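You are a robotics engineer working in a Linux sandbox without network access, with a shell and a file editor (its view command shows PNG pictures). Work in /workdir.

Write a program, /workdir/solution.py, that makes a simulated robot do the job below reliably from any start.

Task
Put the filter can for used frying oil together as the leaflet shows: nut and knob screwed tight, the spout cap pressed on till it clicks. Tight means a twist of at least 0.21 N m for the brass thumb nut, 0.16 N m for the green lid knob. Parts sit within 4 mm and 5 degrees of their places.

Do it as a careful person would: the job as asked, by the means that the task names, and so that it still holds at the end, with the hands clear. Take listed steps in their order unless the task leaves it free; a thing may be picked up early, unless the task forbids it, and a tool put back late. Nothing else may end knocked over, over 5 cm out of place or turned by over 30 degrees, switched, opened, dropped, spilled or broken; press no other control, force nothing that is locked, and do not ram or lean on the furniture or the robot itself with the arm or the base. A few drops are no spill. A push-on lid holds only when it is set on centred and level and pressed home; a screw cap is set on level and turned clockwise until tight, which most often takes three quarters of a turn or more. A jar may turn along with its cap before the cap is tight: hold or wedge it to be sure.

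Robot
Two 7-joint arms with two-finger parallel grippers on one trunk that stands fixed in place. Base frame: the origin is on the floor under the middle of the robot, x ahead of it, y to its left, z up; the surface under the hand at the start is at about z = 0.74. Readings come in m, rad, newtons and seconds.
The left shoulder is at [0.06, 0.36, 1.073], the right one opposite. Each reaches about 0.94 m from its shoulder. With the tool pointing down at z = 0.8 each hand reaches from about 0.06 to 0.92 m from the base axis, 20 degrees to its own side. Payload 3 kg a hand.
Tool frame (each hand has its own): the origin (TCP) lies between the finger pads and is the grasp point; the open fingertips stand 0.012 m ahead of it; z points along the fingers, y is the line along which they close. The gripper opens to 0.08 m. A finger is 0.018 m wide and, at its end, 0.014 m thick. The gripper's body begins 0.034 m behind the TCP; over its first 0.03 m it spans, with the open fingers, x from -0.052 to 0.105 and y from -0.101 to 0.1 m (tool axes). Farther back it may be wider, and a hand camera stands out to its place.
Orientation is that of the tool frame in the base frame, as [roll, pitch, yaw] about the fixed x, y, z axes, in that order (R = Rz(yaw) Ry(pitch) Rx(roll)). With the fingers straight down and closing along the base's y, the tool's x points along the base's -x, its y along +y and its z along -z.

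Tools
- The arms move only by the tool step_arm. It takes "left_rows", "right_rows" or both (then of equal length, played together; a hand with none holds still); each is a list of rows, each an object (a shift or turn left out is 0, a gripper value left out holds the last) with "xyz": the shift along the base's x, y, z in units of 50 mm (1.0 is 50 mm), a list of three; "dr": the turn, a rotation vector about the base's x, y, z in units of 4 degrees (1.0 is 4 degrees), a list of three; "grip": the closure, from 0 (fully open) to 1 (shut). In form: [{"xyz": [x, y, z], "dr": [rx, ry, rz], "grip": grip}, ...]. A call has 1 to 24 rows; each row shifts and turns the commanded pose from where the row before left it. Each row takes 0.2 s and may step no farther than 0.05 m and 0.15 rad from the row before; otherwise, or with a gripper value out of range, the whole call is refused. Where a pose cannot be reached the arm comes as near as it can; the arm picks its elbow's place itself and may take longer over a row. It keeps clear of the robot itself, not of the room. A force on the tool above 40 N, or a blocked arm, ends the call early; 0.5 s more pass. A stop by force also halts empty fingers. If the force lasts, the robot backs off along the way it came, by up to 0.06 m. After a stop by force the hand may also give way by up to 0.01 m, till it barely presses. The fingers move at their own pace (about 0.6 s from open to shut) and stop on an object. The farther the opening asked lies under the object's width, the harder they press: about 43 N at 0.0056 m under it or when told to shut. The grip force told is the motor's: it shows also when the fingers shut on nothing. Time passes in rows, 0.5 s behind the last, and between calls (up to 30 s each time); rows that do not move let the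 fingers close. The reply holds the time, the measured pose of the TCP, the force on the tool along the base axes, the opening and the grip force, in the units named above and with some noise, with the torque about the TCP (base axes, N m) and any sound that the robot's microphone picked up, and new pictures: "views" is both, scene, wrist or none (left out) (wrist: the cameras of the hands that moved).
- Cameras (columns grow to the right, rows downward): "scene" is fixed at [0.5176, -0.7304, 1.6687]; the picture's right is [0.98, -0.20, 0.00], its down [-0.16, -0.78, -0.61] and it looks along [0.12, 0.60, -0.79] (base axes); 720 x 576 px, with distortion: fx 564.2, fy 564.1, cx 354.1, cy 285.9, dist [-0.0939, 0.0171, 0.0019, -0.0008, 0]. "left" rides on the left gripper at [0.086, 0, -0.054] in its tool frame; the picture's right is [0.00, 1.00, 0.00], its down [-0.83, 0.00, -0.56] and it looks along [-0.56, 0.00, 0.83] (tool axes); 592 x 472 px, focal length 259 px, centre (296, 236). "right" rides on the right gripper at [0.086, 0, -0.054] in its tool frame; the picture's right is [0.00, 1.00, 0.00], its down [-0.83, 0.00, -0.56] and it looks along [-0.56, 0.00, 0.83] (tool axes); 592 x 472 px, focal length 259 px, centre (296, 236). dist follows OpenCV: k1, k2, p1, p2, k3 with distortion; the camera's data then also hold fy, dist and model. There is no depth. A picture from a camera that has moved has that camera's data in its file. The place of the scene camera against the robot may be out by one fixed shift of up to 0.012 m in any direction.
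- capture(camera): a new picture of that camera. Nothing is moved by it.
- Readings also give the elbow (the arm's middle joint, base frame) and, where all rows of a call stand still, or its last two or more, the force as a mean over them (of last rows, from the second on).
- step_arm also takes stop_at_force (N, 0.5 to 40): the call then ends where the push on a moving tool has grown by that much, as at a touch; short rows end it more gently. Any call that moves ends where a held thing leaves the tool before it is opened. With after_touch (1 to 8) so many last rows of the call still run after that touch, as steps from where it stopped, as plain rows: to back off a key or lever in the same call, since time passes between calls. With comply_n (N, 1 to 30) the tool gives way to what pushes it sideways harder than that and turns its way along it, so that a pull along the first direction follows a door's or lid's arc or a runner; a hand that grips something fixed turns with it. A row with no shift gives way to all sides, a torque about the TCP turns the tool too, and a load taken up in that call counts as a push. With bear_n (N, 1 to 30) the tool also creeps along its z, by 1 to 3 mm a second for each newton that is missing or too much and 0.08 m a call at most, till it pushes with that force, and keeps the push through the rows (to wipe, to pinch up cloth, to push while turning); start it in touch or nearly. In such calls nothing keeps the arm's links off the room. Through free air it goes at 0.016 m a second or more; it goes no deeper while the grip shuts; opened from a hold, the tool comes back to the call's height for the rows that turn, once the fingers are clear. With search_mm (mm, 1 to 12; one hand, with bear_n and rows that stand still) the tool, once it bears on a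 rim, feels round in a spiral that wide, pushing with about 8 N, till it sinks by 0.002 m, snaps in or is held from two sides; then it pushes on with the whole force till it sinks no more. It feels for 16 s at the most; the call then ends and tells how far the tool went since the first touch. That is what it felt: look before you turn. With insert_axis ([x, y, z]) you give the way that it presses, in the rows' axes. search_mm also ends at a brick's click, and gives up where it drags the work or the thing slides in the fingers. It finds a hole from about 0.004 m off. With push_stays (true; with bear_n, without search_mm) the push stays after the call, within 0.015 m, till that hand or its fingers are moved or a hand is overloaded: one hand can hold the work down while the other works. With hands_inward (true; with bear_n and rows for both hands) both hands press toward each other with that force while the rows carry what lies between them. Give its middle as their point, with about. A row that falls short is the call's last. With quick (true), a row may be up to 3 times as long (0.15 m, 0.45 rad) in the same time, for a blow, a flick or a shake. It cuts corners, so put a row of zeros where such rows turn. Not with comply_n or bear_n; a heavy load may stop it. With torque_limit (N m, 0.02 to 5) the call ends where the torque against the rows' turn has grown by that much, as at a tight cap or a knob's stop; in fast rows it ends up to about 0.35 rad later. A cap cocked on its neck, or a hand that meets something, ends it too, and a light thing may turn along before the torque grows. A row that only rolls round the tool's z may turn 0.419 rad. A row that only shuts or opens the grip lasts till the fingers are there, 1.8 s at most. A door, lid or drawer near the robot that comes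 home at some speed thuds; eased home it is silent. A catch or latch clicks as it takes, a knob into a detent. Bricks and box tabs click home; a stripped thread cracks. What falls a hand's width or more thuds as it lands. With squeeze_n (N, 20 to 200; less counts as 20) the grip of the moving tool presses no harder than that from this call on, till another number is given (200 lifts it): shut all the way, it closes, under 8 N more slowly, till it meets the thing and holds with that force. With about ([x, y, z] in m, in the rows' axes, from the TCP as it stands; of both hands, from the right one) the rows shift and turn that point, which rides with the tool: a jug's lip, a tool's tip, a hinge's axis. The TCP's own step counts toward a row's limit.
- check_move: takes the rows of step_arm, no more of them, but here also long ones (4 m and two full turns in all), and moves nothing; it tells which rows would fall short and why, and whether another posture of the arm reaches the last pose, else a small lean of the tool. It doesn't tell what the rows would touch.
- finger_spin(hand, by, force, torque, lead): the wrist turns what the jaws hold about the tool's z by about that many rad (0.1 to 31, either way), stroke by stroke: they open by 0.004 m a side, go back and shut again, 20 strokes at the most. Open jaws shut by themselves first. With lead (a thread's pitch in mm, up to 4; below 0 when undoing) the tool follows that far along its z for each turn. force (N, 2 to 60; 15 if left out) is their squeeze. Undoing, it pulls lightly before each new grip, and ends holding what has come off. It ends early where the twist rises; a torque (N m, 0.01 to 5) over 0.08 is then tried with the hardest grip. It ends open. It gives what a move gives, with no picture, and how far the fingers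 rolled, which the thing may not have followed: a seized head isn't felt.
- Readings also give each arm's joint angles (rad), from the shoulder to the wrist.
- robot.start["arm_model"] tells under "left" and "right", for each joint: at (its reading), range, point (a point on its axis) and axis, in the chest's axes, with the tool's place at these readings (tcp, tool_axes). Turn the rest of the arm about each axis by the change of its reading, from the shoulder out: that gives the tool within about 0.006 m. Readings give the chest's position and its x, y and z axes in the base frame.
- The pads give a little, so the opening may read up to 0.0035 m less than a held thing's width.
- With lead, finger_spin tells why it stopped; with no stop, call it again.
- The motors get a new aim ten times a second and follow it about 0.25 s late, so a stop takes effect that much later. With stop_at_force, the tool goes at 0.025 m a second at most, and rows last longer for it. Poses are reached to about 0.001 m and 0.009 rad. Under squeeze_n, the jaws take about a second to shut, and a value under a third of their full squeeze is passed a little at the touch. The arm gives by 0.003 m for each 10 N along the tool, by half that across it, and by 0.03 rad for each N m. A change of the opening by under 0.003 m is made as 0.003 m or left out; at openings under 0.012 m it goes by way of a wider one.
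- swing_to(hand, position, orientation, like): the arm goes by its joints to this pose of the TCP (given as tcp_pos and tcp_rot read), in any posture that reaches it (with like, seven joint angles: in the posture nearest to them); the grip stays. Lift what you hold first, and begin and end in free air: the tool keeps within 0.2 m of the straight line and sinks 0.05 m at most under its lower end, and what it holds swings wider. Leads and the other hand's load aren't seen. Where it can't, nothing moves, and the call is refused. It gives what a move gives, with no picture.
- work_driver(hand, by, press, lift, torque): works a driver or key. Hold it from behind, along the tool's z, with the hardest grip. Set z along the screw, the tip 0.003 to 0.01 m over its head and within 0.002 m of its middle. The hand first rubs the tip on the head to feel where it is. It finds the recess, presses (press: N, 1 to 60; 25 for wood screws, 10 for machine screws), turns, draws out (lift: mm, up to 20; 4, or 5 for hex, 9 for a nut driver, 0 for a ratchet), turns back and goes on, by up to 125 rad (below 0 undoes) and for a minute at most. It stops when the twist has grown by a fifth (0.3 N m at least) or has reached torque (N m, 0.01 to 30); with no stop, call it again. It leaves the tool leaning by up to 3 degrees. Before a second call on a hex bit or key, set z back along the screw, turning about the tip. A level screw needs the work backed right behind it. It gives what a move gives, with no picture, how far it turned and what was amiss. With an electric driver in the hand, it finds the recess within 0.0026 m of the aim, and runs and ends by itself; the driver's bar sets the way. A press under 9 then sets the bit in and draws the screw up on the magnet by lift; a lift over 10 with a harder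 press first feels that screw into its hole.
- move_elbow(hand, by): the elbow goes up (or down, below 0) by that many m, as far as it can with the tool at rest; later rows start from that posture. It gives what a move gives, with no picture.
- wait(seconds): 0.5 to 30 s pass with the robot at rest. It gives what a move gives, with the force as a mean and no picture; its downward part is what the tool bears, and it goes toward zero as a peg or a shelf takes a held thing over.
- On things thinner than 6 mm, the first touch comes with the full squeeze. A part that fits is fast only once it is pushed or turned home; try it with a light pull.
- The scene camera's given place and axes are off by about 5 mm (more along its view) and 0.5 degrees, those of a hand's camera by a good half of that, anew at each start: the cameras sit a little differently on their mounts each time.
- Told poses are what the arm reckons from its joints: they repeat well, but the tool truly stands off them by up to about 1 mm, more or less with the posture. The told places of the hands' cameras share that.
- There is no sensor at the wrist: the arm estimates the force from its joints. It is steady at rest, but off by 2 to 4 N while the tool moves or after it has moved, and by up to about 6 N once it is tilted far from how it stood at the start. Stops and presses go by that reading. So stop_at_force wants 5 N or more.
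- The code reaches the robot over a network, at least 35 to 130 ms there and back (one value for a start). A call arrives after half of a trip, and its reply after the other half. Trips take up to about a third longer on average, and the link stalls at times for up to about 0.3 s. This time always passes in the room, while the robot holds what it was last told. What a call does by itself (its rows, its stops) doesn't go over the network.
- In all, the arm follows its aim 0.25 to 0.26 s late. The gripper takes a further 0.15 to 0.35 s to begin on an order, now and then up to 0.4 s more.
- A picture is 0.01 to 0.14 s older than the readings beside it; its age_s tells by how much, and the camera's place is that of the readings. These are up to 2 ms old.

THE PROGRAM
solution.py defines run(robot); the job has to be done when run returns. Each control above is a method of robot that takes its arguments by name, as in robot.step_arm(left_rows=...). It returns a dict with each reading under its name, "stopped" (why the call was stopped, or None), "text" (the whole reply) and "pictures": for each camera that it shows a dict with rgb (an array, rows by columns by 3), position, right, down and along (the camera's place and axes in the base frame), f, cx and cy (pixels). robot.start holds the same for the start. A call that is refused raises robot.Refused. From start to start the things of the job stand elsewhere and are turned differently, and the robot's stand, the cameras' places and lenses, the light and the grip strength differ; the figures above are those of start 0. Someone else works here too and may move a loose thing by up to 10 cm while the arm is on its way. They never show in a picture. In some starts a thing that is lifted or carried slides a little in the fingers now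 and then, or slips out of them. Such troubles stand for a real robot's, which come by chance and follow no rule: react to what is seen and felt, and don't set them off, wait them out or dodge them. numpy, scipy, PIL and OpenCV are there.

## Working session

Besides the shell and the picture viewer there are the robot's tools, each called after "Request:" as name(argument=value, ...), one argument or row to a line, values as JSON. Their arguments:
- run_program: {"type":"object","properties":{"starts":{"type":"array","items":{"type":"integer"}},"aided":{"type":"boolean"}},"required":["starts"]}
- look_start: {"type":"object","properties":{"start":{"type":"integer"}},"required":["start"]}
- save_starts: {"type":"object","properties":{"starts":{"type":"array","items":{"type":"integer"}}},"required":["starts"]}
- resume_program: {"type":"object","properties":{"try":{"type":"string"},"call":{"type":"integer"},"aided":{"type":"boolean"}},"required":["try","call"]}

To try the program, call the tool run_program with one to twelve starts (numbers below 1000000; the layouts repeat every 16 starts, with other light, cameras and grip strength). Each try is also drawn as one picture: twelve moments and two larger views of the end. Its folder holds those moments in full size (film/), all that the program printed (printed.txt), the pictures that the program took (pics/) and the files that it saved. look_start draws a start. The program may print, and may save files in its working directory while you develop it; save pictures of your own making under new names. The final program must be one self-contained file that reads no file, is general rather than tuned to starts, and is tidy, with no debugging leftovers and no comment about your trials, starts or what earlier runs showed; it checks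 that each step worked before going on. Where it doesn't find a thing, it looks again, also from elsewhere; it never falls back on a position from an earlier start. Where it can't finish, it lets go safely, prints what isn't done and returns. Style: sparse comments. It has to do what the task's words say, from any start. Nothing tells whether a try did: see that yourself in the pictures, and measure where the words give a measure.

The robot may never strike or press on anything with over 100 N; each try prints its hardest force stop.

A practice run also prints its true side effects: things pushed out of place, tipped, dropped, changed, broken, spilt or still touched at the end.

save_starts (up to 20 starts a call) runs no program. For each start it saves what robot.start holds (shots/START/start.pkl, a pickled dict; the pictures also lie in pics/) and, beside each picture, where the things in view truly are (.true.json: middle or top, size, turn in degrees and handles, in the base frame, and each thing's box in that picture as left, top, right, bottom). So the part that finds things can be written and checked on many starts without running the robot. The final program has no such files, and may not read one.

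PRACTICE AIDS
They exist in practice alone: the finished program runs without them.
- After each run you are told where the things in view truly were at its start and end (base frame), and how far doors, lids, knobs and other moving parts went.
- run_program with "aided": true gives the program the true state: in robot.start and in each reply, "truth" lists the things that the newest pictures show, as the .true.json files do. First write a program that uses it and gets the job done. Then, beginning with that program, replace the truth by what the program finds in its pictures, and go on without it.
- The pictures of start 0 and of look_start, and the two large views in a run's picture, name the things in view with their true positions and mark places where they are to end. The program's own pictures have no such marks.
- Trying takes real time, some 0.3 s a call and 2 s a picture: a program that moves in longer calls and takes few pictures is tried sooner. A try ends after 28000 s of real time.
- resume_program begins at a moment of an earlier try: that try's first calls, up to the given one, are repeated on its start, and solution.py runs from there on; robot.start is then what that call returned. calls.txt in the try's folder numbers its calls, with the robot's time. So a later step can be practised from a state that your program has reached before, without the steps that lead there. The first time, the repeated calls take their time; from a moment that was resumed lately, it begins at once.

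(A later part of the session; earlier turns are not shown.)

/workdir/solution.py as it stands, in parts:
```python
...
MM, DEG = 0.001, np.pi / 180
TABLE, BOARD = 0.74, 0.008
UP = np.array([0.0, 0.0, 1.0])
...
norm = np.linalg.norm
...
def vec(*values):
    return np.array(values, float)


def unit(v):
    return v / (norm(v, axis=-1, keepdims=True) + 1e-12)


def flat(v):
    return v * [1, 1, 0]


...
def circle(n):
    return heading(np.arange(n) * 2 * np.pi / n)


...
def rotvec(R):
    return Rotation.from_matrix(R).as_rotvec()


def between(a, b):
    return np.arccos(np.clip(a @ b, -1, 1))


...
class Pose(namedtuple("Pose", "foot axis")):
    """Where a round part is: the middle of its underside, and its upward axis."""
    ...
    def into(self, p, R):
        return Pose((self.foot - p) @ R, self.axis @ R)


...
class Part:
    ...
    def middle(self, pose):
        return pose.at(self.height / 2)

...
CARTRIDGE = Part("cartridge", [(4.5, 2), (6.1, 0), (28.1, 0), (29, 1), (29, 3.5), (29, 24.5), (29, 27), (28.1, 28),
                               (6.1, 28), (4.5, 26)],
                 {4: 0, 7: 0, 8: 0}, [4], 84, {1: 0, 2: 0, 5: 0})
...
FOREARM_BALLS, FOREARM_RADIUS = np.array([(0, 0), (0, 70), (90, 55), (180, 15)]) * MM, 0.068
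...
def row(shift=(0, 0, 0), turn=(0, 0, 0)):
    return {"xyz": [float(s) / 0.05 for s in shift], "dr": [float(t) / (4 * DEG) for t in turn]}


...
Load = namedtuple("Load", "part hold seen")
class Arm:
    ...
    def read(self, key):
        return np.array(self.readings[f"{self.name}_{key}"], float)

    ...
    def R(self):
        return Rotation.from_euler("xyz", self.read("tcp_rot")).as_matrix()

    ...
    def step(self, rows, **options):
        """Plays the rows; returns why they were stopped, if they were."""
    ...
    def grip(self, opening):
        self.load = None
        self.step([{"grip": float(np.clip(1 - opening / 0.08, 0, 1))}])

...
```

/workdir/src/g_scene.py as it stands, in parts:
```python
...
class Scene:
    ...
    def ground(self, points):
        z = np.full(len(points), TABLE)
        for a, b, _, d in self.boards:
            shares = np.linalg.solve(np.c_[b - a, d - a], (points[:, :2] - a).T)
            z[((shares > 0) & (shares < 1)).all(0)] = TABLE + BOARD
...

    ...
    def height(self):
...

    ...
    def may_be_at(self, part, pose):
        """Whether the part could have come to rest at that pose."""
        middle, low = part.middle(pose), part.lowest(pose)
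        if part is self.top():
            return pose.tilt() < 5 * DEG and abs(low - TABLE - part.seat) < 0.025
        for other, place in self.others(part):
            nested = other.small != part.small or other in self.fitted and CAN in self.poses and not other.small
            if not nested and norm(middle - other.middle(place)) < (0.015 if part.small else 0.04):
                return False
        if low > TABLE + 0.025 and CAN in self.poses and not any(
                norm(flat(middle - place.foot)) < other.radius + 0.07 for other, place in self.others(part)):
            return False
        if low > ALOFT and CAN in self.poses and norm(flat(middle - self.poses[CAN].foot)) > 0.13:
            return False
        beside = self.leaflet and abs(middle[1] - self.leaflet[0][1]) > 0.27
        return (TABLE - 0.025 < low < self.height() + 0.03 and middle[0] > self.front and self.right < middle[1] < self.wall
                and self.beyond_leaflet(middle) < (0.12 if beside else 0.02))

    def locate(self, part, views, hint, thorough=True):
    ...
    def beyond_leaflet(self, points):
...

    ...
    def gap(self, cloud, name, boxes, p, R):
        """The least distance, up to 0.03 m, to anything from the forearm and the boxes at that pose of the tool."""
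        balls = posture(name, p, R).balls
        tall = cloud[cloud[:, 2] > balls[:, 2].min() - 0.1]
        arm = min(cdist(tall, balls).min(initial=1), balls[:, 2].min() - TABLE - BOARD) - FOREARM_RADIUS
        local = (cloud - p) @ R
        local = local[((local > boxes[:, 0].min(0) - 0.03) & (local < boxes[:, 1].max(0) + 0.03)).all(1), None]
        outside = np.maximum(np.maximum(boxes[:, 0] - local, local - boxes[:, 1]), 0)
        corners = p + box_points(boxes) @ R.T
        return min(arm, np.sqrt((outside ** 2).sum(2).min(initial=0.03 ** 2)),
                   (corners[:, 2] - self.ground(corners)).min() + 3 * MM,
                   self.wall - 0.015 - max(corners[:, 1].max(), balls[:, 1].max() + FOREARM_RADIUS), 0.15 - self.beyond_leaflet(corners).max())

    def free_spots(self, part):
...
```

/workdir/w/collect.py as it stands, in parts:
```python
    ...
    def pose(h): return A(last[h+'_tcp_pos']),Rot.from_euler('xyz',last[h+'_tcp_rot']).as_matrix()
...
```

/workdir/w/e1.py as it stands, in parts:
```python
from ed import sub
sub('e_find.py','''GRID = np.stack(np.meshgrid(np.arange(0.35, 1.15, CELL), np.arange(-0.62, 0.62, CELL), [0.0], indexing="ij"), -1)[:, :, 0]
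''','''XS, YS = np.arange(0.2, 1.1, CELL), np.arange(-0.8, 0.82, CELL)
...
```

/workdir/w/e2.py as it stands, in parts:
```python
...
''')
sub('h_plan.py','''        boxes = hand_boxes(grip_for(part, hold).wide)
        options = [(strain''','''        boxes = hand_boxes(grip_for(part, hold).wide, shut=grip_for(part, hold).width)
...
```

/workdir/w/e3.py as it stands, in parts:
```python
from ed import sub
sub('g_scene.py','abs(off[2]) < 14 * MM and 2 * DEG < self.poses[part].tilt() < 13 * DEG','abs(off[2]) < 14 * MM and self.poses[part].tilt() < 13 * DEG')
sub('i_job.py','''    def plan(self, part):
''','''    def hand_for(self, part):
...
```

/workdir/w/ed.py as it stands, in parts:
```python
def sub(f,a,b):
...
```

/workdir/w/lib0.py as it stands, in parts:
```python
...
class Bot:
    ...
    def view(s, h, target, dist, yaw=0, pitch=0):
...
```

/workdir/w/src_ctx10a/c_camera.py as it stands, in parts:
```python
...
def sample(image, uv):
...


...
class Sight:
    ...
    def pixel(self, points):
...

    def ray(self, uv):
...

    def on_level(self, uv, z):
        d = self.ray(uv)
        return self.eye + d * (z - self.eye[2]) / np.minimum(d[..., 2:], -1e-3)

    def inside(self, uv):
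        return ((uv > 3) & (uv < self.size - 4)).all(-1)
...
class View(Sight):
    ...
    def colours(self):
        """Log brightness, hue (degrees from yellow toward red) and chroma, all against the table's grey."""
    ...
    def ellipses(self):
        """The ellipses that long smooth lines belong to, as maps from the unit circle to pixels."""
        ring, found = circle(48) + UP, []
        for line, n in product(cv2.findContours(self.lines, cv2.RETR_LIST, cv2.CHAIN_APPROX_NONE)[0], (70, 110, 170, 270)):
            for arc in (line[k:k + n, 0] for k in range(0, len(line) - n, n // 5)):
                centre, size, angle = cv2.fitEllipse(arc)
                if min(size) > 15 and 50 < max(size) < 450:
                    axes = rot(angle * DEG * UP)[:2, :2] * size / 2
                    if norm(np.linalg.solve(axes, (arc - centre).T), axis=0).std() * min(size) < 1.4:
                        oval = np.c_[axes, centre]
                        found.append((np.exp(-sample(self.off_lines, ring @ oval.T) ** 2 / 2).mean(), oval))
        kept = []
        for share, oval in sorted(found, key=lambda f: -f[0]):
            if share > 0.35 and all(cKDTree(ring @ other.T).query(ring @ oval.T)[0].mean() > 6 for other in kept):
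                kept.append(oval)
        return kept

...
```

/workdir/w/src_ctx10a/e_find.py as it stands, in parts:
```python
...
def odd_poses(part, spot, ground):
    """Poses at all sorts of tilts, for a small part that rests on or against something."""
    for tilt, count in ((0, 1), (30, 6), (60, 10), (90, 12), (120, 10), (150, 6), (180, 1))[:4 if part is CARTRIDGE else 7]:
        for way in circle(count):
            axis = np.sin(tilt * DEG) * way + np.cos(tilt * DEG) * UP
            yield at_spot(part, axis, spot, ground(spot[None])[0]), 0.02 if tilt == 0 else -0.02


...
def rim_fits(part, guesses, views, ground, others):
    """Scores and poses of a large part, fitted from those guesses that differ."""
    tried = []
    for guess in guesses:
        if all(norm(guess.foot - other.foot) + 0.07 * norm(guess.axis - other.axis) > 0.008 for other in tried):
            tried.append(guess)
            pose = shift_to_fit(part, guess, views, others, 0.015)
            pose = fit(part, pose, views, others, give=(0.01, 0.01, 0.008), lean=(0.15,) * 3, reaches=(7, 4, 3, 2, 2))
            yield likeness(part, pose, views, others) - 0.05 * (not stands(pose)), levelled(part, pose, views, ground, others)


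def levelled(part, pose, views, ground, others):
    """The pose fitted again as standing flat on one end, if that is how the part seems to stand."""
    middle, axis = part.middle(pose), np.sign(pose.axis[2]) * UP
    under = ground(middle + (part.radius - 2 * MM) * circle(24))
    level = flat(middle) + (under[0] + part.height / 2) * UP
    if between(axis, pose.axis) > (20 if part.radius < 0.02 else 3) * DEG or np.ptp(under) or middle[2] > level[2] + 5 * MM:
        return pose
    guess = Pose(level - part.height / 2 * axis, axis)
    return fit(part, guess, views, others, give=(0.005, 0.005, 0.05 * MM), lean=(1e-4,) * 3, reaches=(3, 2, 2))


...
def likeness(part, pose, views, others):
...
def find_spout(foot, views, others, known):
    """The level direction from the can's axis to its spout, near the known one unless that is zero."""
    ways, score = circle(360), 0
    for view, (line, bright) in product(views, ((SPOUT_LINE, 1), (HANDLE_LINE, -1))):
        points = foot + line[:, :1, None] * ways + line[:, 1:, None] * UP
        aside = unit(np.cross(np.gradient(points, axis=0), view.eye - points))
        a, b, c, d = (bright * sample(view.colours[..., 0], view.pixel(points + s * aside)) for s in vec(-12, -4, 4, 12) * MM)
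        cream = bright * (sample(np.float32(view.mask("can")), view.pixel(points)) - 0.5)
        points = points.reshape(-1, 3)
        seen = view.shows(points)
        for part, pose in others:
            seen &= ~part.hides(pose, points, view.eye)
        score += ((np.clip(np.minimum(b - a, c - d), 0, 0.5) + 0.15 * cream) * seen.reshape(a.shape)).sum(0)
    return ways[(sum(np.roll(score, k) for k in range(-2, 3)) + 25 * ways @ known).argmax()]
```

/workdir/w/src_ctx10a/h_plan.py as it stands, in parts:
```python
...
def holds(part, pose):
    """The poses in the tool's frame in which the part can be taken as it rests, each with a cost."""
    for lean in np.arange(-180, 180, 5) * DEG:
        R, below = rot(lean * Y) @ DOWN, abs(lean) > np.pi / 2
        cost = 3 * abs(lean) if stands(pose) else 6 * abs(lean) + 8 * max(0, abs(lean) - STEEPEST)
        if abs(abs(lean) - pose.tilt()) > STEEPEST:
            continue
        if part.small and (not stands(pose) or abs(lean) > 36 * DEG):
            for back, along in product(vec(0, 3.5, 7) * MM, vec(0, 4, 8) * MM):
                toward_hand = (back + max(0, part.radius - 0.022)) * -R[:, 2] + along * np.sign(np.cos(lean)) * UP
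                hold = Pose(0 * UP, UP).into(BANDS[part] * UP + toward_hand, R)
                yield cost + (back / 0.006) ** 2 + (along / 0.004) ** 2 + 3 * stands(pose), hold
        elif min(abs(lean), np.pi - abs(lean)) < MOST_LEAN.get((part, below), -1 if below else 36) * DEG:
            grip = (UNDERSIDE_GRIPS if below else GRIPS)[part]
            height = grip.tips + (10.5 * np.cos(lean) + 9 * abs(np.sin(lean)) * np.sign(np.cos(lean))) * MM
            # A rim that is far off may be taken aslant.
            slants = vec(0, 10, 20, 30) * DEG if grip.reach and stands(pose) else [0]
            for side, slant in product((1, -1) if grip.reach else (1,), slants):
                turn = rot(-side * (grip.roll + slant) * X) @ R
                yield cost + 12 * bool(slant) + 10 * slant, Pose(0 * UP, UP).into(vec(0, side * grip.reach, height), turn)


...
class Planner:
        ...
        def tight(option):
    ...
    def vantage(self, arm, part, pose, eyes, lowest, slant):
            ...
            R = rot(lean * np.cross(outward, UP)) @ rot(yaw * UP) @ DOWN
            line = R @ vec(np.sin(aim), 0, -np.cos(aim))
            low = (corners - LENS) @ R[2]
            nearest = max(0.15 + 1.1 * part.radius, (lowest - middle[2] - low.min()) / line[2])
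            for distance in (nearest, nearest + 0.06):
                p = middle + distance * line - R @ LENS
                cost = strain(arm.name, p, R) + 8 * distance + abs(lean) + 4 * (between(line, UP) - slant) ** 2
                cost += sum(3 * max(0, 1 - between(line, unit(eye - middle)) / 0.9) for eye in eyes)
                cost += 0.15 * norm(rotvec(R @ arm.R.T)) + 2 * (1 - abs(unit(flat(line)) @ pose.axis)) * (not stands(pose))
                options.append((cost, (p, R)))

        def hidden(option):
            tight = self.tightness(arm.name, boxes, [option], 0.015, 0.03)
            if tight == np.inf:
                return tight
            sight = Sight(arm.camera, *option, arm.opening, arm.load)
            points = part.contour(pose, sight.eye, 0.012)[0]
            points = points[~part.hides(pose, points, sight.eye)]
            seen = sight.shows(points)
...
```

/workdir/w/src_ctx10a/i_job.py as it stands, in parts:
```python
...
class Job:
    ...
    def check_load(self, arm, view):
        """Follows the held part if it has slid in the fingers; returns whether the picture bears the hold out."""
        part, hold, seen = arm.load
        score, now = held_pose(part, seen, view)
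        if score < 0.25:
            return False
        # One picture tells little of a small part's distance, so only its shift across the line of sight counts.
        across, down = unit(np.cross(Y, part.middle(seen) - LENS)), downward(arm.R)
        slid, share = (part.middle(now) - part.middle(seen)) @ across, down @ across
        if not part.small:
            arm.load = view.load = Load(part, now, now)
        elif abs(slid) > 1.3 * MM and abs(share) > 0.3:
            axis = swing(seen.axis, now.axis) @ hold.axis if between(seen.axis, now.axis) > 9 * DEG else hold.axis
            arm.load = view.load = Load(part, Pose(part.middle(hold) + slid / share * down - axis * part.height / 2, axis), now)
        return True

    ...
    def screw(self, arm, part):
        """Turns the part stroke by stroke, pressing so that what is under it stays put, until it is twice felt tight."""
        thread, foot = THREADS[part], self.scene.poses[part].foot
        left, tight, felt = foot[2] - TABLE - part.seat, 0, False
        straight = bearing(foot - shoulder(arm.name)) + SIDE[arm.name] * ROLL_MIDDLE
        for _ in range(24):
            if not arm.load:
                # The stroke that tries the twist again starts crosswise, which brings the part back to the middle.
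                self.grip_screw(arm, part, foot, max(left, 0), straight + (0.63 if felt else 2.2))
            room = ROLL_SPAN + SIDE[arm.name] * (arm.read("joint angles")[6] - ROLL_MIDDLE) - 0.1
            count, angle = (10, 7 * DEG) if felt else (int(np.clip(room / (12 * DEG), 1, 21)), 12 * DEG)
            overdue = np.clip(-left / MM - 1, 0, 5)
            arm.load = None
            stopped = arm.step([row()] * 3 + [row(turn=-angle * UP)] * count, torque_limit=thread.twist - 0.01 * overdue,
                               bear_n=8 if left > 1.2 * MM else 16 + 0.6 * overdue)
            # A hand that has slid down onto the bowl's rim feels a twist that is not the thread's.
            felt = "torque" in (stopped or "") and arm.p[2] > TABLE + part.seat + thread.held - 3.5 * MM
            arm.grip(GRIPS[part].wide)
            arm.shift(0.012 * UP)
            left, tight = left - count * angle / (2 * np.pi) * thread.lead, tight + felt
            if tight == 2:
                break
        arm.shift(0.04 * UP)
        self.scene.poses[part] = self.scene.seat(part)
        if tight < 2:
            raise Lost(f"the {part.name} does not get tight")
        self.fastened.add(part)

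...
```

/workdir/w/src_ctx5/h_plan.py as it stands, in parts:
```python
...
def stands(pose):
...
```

```bash
cd /workdir/w && grep -l on_level *.py | head; python - <<'E'
from ed import sub
sub('c_camera.py','''    def on_level(self, uv, z):
        d = self.ray(uv)
        return self.eye + d * (z - self.eye[2]) / np.minimum(d[..., 2:], -1e-3)

''','')
sub('c_camera.py','''        ring, found = circle(48) + UP, []
        for line, n in product(cv2.findContours(self.lines, cv2.RETR_LIST, cv2.CHAIN_APPROX_NONE)[0], (70, 110, 170, 270)):
''','''        ring, found = circle(48) + UP, []
        lines = cv2.findContours(self.lines, cv2.RETR_LIST, cv2.CHAIN_APPROX_NONE)[0]
        for line, n in product(lines, (70, 110, 170, 270)):
''')
sub('e_find.py','''    for tilt, count in ((0, 1), (30, 6), (60, 10), (90, 12), (120, 10), (150, 6), (180, 1))[:4 if part is CARTRIDGE else 7]:
''','''    tilts = (0, 1), (30, 6), (60, 10), (90, 12), (120, 10), (150, 6), (180, 1)
    for tilt, count in tilts[:4] if part is CARTRIDGE else tilts:
''')
sub('e_find.py','''            yield likeness(part, pose, views, others) - 0.05 * (not stands(pose)), levelled(part, pose, views, ground, others)
''','''            score = likeness(part, pose, views, others) - 0.05 * (not stands(pose))
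            yield score, levelled(part, pose, views, ground, others)
''')
sub('e_find.py','''    if between(axis, pose.axis) > (20 if part.radius < 0.02 else 3) * DEG or np.ptp(under) or middle[2] > level[2] + 5 * MM:
''','''    tilted = between(axis, pose.axis) > (20 if part.radius < 0.02 else 3) * DEG
    if tilted or np.ptp(under) or middle[2] > level[2] + 5 * MM:
''')
sub('e_find.py','''        a, b, c, d = (bright * sample(view.colours[..., 0], view.pixel(points + s * aside)) for s in vec(-12, -4, 4, 12) * MM)
''','''        a, b, c, d = (bright * sample(view.colours[..., 0], view.pixel(points + s * aside))
                      for s in vec(-12, -4, 4, 12) * MM)
''')
sub('g_scene.py','''        beside = self.leaflet and abs(middle[1] - self.leaflet[0][1]) > 0.27
        return (TABLE - 0.025 < low < self.height() + 0.03 and middle[0] > self.front and self.right < middle[1] < self.wall
                and self.beyond_leaflet(middle) < (0.12 if beside else 0.02))
''','''        beside = self.leaflet and abs(middle[1] - self.leaflet[0][1]) > 0.27
        return (TABLE - 0.025 < low < self.height() + 0.03 and self.right < middle[1] < self.wall
                and middle[0] > self.front and self.beyond_leaflet(middle) < (0.12 if beside else 0.02))
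''')
sub('g_scene.py','''                   (corners[:, 2] - self.ground(corners)).min() + 3 * MM,
                   self.wall - 0.015 - max(corners[:, 1].max(), balls[:, 1].max() + FOREARM_RADIUS), 0.15 - self.beyond_leaflet(corners).max())
''','''                   (corners[:, 2] - self.ground(corners)).min() + 3 * MM, 0.15 - self.beyond_leaflet(corners).max(),
                   self.wall - 0.015 - max(corners[:, 1].max(), balls[:, 1].max() + FOREARM_RADIUS))
''')
sub('h_plan.py','''                yield cost + 12 * bool(slant) + 10 * slant, Pose(0 * UP, UP).into(vec(0, side * grip.reach, height), turn)
''','''                hold = Pose(0 * UP, UP).into(vec(0, side * grip.reach, height), turn)
                yield cost + 12 * bool(slant) + 10 * slant, hold
''')
sub('h_plan.py','''                cost += 0.15 * norm(rotvec(R @ arm.R.T)) + 2 * (1 - abs(unit(flat(line)) @ pose.axis)) * (not stands(pose))
''','''                cost += 0.15 * norm(rotvec(R @ arm.R.T))
                cost += 0 if stands(pose) else 2 * (1 - abs(unit(flat(line)) @ pose.axis))
''')
sub('i_job.py','''            arm.load = view.load = Load(part, Pose(part.middle(hold) + slid / share * down - axis * part.height / 2, axis), now)
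''','''            middle = part.middle(hold) + slid / share * down
            arm.load = view.load = Load(part, Pose(middle - axis * part.height / 2, axis), now)
''')
sub('i_job.py','''        """Turns the part stroke by stroke, pressing so that what is under it stays put, until it is twice felt tight."""
''','''        """Turns the part stroke by stroke, pressing so that what is under it stays put, till twice felt tight."""
''')
sub('i_job.py','''            stopped = arm.step([row()] * 3 + [row(turn=-angle * UP)] * count, torque_limit=thread.twist - 0.01 * overdue,
                               bear_n=8 if left > 1.2 * MM else 16 + 0.6 * overdue)
''','''            stopped = arm.step([row()] * 3 + [row(turn=-angle * UP)] * count,
                               torque_limit=thread.twist - 0.01 * overdue,
                               bear_n=8 if left > 1.2 * MM else 16 + 0.6 * overdue)
''')
E
cd .. && awk 'length>120{print FILENAME":"FNR": "length}' src/*.py; python w/build.py w/debug.py && python -c "import ast;ast.parse(open('solution.py').read())"
```

```text
(no output)
```

Request:
run_program(
  starts=[54,55,57,59,62,63,64,65,66,67,69,77],
  aided=true,
)

```text
start 54: the program ran to its end; ended at 1099 s after 528 calls; force stops 0; side effects: none; picture: runs/043_start54/film.png
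truly, at the start (base frame, m): cream oil can middle [0.707, 0.076, 0.795], turned -90.0 degrees; filter bowl middle [0.838, 0.295, 0.788], turned 173.0 degrees; filter cartridge middle [0.415, -0.203, 0.754], turned -138.0 degrees; mesh sieve middle [0.757, -0.266, 0.761], turned 0.0 degrees; oil can lid middle [0.554, 0.215, 0.763], turned -88.0 degrees; brass thumb nut middle [0.585, -0.233, 0.757], turned 90.0 degrees; green lid knob middle [0.736, -0.146, 0.763], turned -145.0 degrees; spout cap middle [0.542, 0.029, 0.749], turned -106.0 degrees; purple drying board middle [0.705, -0.178, 0.744], turned -90.0 degrees; green drying board middle [0.711, 0.319, 0.744], turned -92.0 degrees; filter can leaflet middle [0.981, -0.203, 0.873], turned -90.0 degrees
truly, at the end (base frame, m): cream oil can middle [0.71, 0.076, 0.795], turned -91.0 degrees; filter bowl middle [0.711, 0.078, 0.86], turned 45.0 degrees; mesh sieve middle [0.71, 0.078, 0.889], turned -24.0 degrees; oil can lid middle [0.71, 0.078, 0.914], turned 169.0 degrees; green lid knob middle [0.71, 0.078, 0.937], turned -49.0 degrees; spout cap middle [0.711, 0.183, 0.845], turned 135.0 degrees; green drying board middle [0.711, 0.319, 0.744], turned -92.0 degrees
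lid: the lid is not where it was
The can is put together.

start 55: the program ran to its end; ended at 1077 s after 533 calls; force stops 0; side effects: none; picture: runs/043_start55/film.png
truly, at the start (base frame, m): cream oil can middle [0.725, 0.01, 0.795], turned -92.0 degrees; filter bowl middle [0.832, 0.316, 0.788], turned -143.0 degrees; filter cartridge middle [0.869, -0.122, 0.759], turned -172.0 degrees; mesh sieve middle [0.814, -0.308, 0.761], turned -129.0 degrees; oil can lid middle [0.596, 0.284, 0.766], turned -122.0 degrees; brass thumb nut middle [0.63, -0.284, 0.757], turned 87.0 degrees; green lid knob middle [0.439, -0.132, 0.755], turned -78.0 degrees; spout cap middle [0.51, -0.101, 0.749], turned -146.0 degrees; purple drying board middle [0.752, -0.236, 0.744], turned -93.0 degrees; green drying board middle [0.752, 0.265, 0.744], turned -94.0 degrees
truly, at the end (base frame, m): cream oil can middle [0.729, 0.012, 0.795], turned -95.0 degrees; filter bowl middle [0.729, 0.012, 0.86], turned 45.0 degrees; mesh sieve middle [0.729, 0.013, 0.889], turned -116.0 degrees; oil can lid middle [0.729, 0.013, 0.914], turned 92.0 degrees; green lid knob middle [0.729, 0.013, 0.937], turned 10.0 degrees; green drying board middle [0.752, 0.265, 0.744], turned -94.0 degrees
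The can is put together.

start 57: the program ran to its end; ended at 1716 s after 803 calls; force stops 0; side effects: none; picture: runs/043_start57/film.png
truly, at the start (base frame, m): cream oil can middle [0.65, -0.013, 0.795], turned -87.0 degrees; filter bowl middle [0.683, 0.314, 0.788], turned 26.0 degrees; filter cartridge middle [0.791, -0.014, 0.754], turned 20.0 degrees; mesh sieve middle [0.728, -0.343, 0.761], turned 3.0 degrees; oil can lid middle [0.495, 0.159, 0.763], turned -90.0 degrees; brass thumb nut middle [0.517, -0.341, 0.757], turned 96.0 degrees; green lid knob middle [0.511, -0.286, 0.763], turned -105.0 degrees; spout cap middle [0.761, -0.083, 0.749], turned 163.0 degrees; purple drying board middle [0.631, -0.273, 0.744], turned -84.0 degrees; green drying board middle [0.67, 0.236, 0.744], turned -82.0 degrees
truly, at the end (base frame, m): cream oil can middle [0.599, -0.044, 0.795], turned -108.0 degrees; filter bowl middle [0.601, -0.043, 0.86], turned -125.0 degrees; mesh sieve middle [0.6, -0.042, 0.889], turned -17.0 degrees; oil can lid middle [0.6, -0.042, 0.914], turned 40.0 degrees; green lid knob middle [0.6, -0.042, 0.937], turned -132.0 degrees; spout cap middle [0.633, 0.057, 0.845], turned -48.0 degrees; purple drying board middle [0.631, -0.273, 0.744], turned -84.0 degrees; green drying board middle [0.67, 0.236, 0.744], turned -82.0 degrees
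cartridge: the can had to be moved for the cartridge
knob: the knob is not where it was
cap: the can had to be moved for the cap
The can is put together.

start 59: the program ran to its end; ended at 1083 s after 548 calls; force stops 0; side effects: none; picture: runs/043_start59/film.png
truly, at the start (base frame, m): cream oil can middle [0.648, -0.068, 0.795], turned -89.0 degrees; filter bowl middle [0.752, 0.233, 0.788], turned -30.0 degrees; filter cartridge middle [0.787, -0.022, 0.754], turned -105.0 degrees; mesh sieve middle [0.696, -0.291, 0.761], turned -179.0 degrees; oil can lid middle [0.481, 0.095, 0.763], turned -22.0 degrees; brass thumb nut middle [0.528, -0.386, 0.757], turned 91.0 degrees; green lid knob middle [0.45, -0.194, 0.755], turned 3.0 degrees; spout cap middle [0.529, -0.041, 0.749], turned -5.0 degrees; green drying board middle [0.647, 0.168, 0.744], turned -83.0 degrees; purple drying board middle [0.648, -0.329, 0.744], turned -89.0 degrees
truly, at the end (base frame, m): cream oil can middle [0.652, -0.069, 0.795], turned -88.0 degrees; filter bowl middle [0.653, -0.068, 0.86], turned -64.0 degrees; mesh sieve middle [0.652, -0.068, 0.889], turned -136.0 degrees; oil can lid middle [0.652, -0.068, 0.914], turned -13.0 degrees; green lid knob middle [0.652, -0.068, 0.937], turned 127.0 degrees; spout cap middle [0.648, 0.038, 0.845], turned -96.0 degrees; purple drying board middle [0.648, -0.329, 0.744], turned -89.0 degrees; filter can leaflet middle [0.93, -0.348, 0.873], turned -90.0 degrees
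The can is put together.

start 62: the program ran to its end; ended at 1402 s after 517 calls; force stops 1, the hardest at 40 N; side effects: none; picture: runs/043_start62/film.png
truly, at the start (base frame, m): cream oil can middle [0.681, -0.036, 0.795], turned -96.0 degrees; filter bowl middle [0.823, 0.28, 0.788], turned -91.0 degrees; filter cartridge middle [0.464, -0.153, 0.754], turned -4.0 degrees; mesh sieve middle [0.748, -0.262, 0.761], turned -164.0 degrees; oil can lid middle [0.572, 0.196, 0.766], turned -91.0 degrees; brass thumb nut middle [0.585, -0.333, 0.757], turned 90.0 degrees; green lid knob middle [0.632, -0.431, 0.755], turned -94.0 degrees; spout cap middle [0.815, -0.373, 0.757], turned 6.0 degrees; purple drying board middle [0.705, -0.278, 0.744], turned -90.0 degrees; green drying board middle [0.681, 0.213, 0.744], turned -82.0 degrees; filter can leaflet middle [0.98, -0.298, 0.873], turned -90.0 degrees
truly, at the end (base frame, m): cream oil can middle [0.701, -0.028, 0.795], turned -54.0 degrees; filter bowl middle [0.7, -0.026, 0.86], turned 166.0 degrees; filter cartridge middle [0.699, -0.026, 0.838], turned -92.0 degrees; mesh sieve middle [0.748, -0.262, 0.761], turned -165.0 degrees; oil can lid middle [0.572, 0.196, 0.766], turned -91.0 degrees; brass thumb nut middle [0.7, -0.026, 0.861], turned 132.0 degrees; green lid knob middle [0.632, -0.431, 0.755], turned -94.0 degrees; spout cap middle [0.815, -0.373, 0.757], turned 6.0 degrees; purple drying board middle [0.705, -0.278, 0.744], turned -90.0 degrees
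nut: the grip on the nut is wrong
nut: the nut slides in the fingers
nut: neither hand can take the nut
nut: neither hand can take the nut
nut: neither hand can take the nut
nut: neither hand can take the nut
nut: neither hand can take the nut
nut: neither hand can take the nut
nut: neither hand can take the nut
nut: neither hand can take the nut
nut: neither hand can take the nut
nut: neither hand can take the nut
Not done: nut, sieve, lid, knob, cap

start 63: the program ran to its end; ended at 1089 s after 544 calls; force stops 0; side effects: none; picture: runs/043_start63/film.png
truly, at the start (base frame, m): cream oil can middle [0.646, 0.143, 0.795], turned -93.0 degrees; filter bowl middle [0.825, 0.199, 0.78], turned 152.0 degrees; filter cartridge middle [0.418, -0.264, 0.754], turned -162.0 degrees; mesh sieve middle [0.643, -0.095, 0.761], turned 3.0 degrees; oil can lid middle [0.711, 0.441, 0.766], turned -141.0 degrees; brass thumb nut middle [0.535, -0.183, 0.757], turned 90.0 degrees; green lid knob middle [0.742, -0.248, 0.755], turned -147.0 degrees; spout cap middle [0.362, -0.036, 0.749], turned -74.0 degrees; green drying board middle [0.67, 0.39, 0.744], turned -88.0 degrees; purple drying board middle [0.655, -0.128, 0.744], turned -90.0 degrees; filter can leaflet middle [0.929, -0.15, 0.873], turned -89.0 degrees
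truly, at the end (base frame, m): cream oil can middle [0.65, 0.142, 0.795], turned -90.0 degrees; filter bowl middle [0.651, 0.144, 0.86], turned -170.0 degrees; mesh sieve middle [0.651, 0.144, 0.889], turned -10.0 degrees; oil can lid middle [0.65, 0.143, 0.914], turned -175.0 degrees; green lid knob middle [0.65, 0.143, 0.937], turned 38.0 degrees; spout cap middle [0.65, 0.249, 0.845], turned 1.0 degrees; green drying board middle [0.671, 0.391, 0.744], turned -88.0 degrees
The can is put together.

start 64: the program ran to its end; ended at 2142 s after 951 calls; force stops 0; side effects: none; picture: runs/043_start64/film.png
truly, at the start (base frame, m): cream oil can middle [0.743, -0.071, 0.795], turned -77.0 degrees; filter bowl middle [0.904, 0.17, 0.788], turned -109.0 degrees; filter cartridge middle [0.54, -0.184, 0.754], turned -167.0 degrees; mesh sieve middle [0.819, -0.338, 0.761], turned 89.0 degrees; oil can lid middle [0.594, 0.2, 0.764], turned 18.0 degrees; brass thumb nut middle [0.621, -0.39, 0.757], turned 89.0 degrees; green lid knob middle [0.489, -0.324, 0.755], turned 9.0 degrees; spout cap middle [0.883, -0.121, 0.749], turned 72.0 degrees; green drying board middle [0.76, 0.162, 0.744], turned -90.0 degrees; purple drying board middle [0.741, -0.337, 0.744], turned -91.0 degrees
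truly, at the end (base frame, m): cream oil can middle [0.643, -0.009, 0.795], turned -73.0 degrees; filter bowl middle [0.643, -0.007, 0.86], turned -110.0 degrees; mesh sieve middle [0.643, -0.008, 0.889], turned 47.0 degrees; oil can lid middle [0.643, -0.008, 0.914], turned 20.0 degrees; green lid knob middle [0.643, -0.008, 0.937], turned -67.0 degrees; spout cap middle [0.612, 0.092, 0.845], turned 107.0 degrees; purple drying board middle [0.742, -0.337, 0.744], turned -91.0 degrees
cartridge: the cartridge slipped out of the fingers
knob: the knob slipped out of the fingers
knob: the knob slipped out of the fingers
cap: the can had to be moved for the cap
cap: the cap slipped out of the fingers
cap: the cap cannot be taken the right way
The can is put together.

start 65: the program ran to its end; ended at 1227 s after 576 calls; force stops 0; side effects: none; picture: runs/043_start65/film.png
truly, at the start (base frame, m): cream oil can middle [0.664, 0.018, 0.795], turned -87.0 degrees; filter bowl middle [0.754, 0.272, 0.788], turned 95.0 degrees; filter cartridge middle [0.486, -0.157, 0.759], turned 34.0 degrees; mesh sieve middle [0.731, -0.246, 0.761], turned 87.0 degrees; oil can lid middle [0.459, 0.267, 0.764], turned -162.0 degrees; brass thumb nut middle [0.531, -0.291, 0.757], turned 87.0 degrees; green lid knob middle [0.622, -0.242, 0.763], turned -51.0 degrees; spout cap middle [0.792, -0.019, 0.749], turned 157.0 degrees; green drying board middle [0.63, 0.268, 0.744], turned -95.0 degrees; purple drying board middle [0.653, -0.242, 0.744], turned -93.0 degrees; filter can leaflet middle [0.93, -0.248, 0.873], turned -90.0 degrees
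truly, at the end (base frame, m): cream oil can middle [0.601, -0.042, 0.795], turned -90.0 degrees; filter bowl middle [0.602, -0.04, 0.86], turned 56.0 degrees; mesh sieve middle [0.601, -0.041, 0.889], turned 74.0 degrees; oil can lid middle [0.601, -0.041, 0.914], turned -52.0 degrees; green lid knob middle [0.601, -0.041, 0.937], turned -98.0 degrees; spout cap middle [0.6, 0.064, 0.845], turned -37.0 degrees; green drying board middle [0.63, 0.268, 0.744], turned -95.0 degrees; purple drying board middle [0.653, -0.242, 0.744], turned -93.0 degrees
cap: the can had to be moved for the cap
The can is put together.

start 66: the program ran to its end; ended at 1793 s after 828 calls; force stops 0; side effects: none; picture: runs/043_start66/film.png
truly, at the start (base frame, m): cream oil can middle [0.669, -0.076, 0.795], turned -85.0 degrees; filter bowl middle [0.759, 0.202, 0.788], turned -112.0 degrees; filter cartridge middle [0.439, -0.206, 0.754], turned 158.0 degrees; mesh sieve middle [0.716, -0.453, 0.76], turned -121.0 degrees; oil can lid middle [0.531, 0.16, 0.766], turned -167.0 degrees; brass thumb nut middle [0.527, -0.391, 0.757], turned 89.0 degrees; green lid knob middle [0.5, -0.461, 0.755], turned -8.0 degrees; spout cap middle [0.565, -0.226, 0.751], turned -9.0 degrees; green drying board middle [0.674, 0.154, 0.744], turned -89.0 degrees; purple drying board middle [0.649, -0.339, 0.744], turned -91.0 degrees
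truly, at the end (base frame, m): cream oil can middle [0.742, -0.045, 0.795], turned -80.0 degrees; filter bowl middle [0.743, -0.044, 0.86], turned -135.0 degrees; mesh sieve middle [0.742, -0.044, 0.889], turned -36.0 degrees; oil can lid middle [0.741, -0.043, 0.914], turned 98.0 degrees; green lid knob middle [0.741, -0.043, 0.937], turned 40.0 degrees; spout cap middle [0.723, 0.06, 0.845], turned 60.0 degrees; purple drying board middle [0.649, -0.339, 0.744], turned -91.0 degrees; filter can leaflet middle [0.927, -0.367, 0.873], turned -89.0 degrees
cartridge: the cartridge slipped out of the fingers
knob: the fingers met something on their way to the knob
knob: the knob slipped out of the fingers
cap: the can had to be moved for the cap
The can is put together.

start 67: the program ran to its end; ended at 1941 s after 890 calls; force stops 0; side effects: none; picture: runs/043_start67/film.png
truly, at the start (base frame, m): cream oil can middle [0.7, -0.028, 0.795], turned -90.0 degrees; filter bowl middle [0.843, 0.248, 0.788], turned -105.0 degrees; filter cartridge middle [0.536, -0.258, 0.759], turned 85.0 degrees; mesh sieve middle [0.782, -0.267, 0.761], turned 94.0 degrees; oil can lid middle [0.653, 0.257, 0.766], turned 33.0 degrees; brass thumb nut middle [0.588, -0.335, 0.757], turned 94.0 degrees; green lid knob middle [0.644, -0.199, 0.763], turned -156.0 degrees; spout cap middle [0.507, -0.143, 0.749], turned -165.0 degrees; purple drying board middle [0.704, -0.272, 0.744], turned -86.0 degrees; green drying board middle [0.71, 0.199, 0.744], turned -91.0 degrees
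truly, at the end (base frame, m): cream oil can middle [0.702, -0.027, 0.795], turned -90.0 degrees; filter bowl middle [0.704, -0.025, 0.86], turned 177.0 degrees; mesh sieve middle [0.702, -0.025, 0.889], turned -39.0 degrees; oil can lid middle [0.702, -0.026, 0.914], turned 126.0 degrees; green lid knob middle [0.702, -0.026, 0.937], turned 30.0 degrees; spout cap middle [0.703, 0.079, 0.845], turned -136.0 degrees; purple drying board middle [0.705, -0.27, 0.744], turned -87.0 degrees
cartridge: the cartridge slipped out of the fingers
knob: the knob slipped out of the fingers
knob: the fingers met something on their way to the knob
knob: the fingers met something on their way to the knob
knob: the fingers met something on their way to the knob
knob: the fingers met something on their way to the knob
knob: the fingers met something on their way to the knob
The can is put together.

start 69: the program ran to its end; ended at 1782 s after 822 calls; force stops 0; side effects: none; picture: runs/043_start69/film.png
truly, at the start (base frame, m): cream oil can middle [0.65, -0.028, 0.795], turned -90.0 degrees; filter bowl middle [0.768, 0.275, 0.788], turned 167.0 degrees; filter cartridge middle [0.503, 0.05, 0.754], turned -134.0 degrees; mesh sieve middle [0.733, -0.278, 0.761], turned 90.0 degrees; oil can lid middle [0.832, 0.031, 0.758], turned -67.0 degrees; brass thumb nut middle [0.535, -0.333, 0.757], turned 90.0 degrees; green lid knob middle [0.609, -0.396, 0.755], turned -140.0 degrees; spout cap middle [0.772, -0.15, 0.749], turned 172.0 degrees; purple drying board middle [0.655, -0.278, 0.744], turned -90.0 degrees; green drying board middle [0.655, 0.212, 0.744], turned -90.0 degrees
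truly, at the end (base frame, m): cream oil can middle [0.651, -0.028, 0.795], turned -90.0 degrees; filter bowl middle [0.652, -0.026, 0.86], turned 68.0 degrees; mesh sieve middle [0.652, -0.026, 0.889], turned 70.0 degrees; oil can lid middle [0.652, -0.026, 0.914], turned 100.0 degrees; green lid knob middle [0.652, -0.026, 0.937], turned -168.0 degrees; spout cap middle [0.65, 0.078, 0.845], turned 120.0 degrees; purple drying board middle [0.655, -0.278, 0.744], turned -90.0 degrees; green drying board middle [0.655, 0.212, 0.744], turned -90.0 degrees
cartridge: the grip on the cartridge is wrong
sieve: the sieve slipped out of the fingers
sieve: the sieve is not where it was
knob: the knob slipped out of the fingers
knob: the knob slipped out of the fingers
knob: the knob slipped out of the fingers
The can is put together.

start 77: the program ran to its end; ended at 1364 s after 607 calls; force stops 0; side effects: none; picture: runs/043_start77/film.png
truly, at the start (base frame, m): cream oil can middle [0.703, 0.077, 0.795], turned -90.0 degrees; filter bowl middle [0.914, 0.147, 0.78], turned -60.0 degrees; filter cartridge middle [0.459, -0.109, 0.754], turned 2.0 degrees; mesh sieve middle [0.783, -0.178, 0.761], turned 90.0 degrees; oil can lid middle [0.609, 0.325, 0.766], turned 146.0 degrees; brass thumb nut middle [0.585, -0.233, 0.757], turned 90.0 degrees; green lid knob middle [0.564, -0.299, 0.755], turned -117.0 degrees; spout cap middle [0.699, -0.057, 0.751], turned -177.0 degrees; purple drying board middle [0.705, -0.178, 0.744], turned -90.0 degrees; green drying board middle [0.709, 0.304, 0.744], turned -90.0 degrees; filter can leaflet middle [0.981, -0.185, 0.873], turned -91.0 degrees
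truly, at the end (base frame, m): cream oil can middle [0.705, 0.078, 0.795], turned -89.0 degrees; filter bowl middle [0.706, 0.081, 0.86], turned 69.0 degrees; mesh sieve middle [0.705, 0.08, 0.889], turned 129.0 degrees; oil can lid middle [0.704, 0.08, 0.914], turned -100.0 degrees; green lid knob middle [0.704, 0.08, 0.937], turned 146.0 degrees; spout cap middle [0.704, 0.185, 0.845], turned -52.0 degrees; green drying board middle [0.709, 0.304, 0.744], turned -90.0 degrees
cartridge: the cartridge is not where it was
The can is put together.
```

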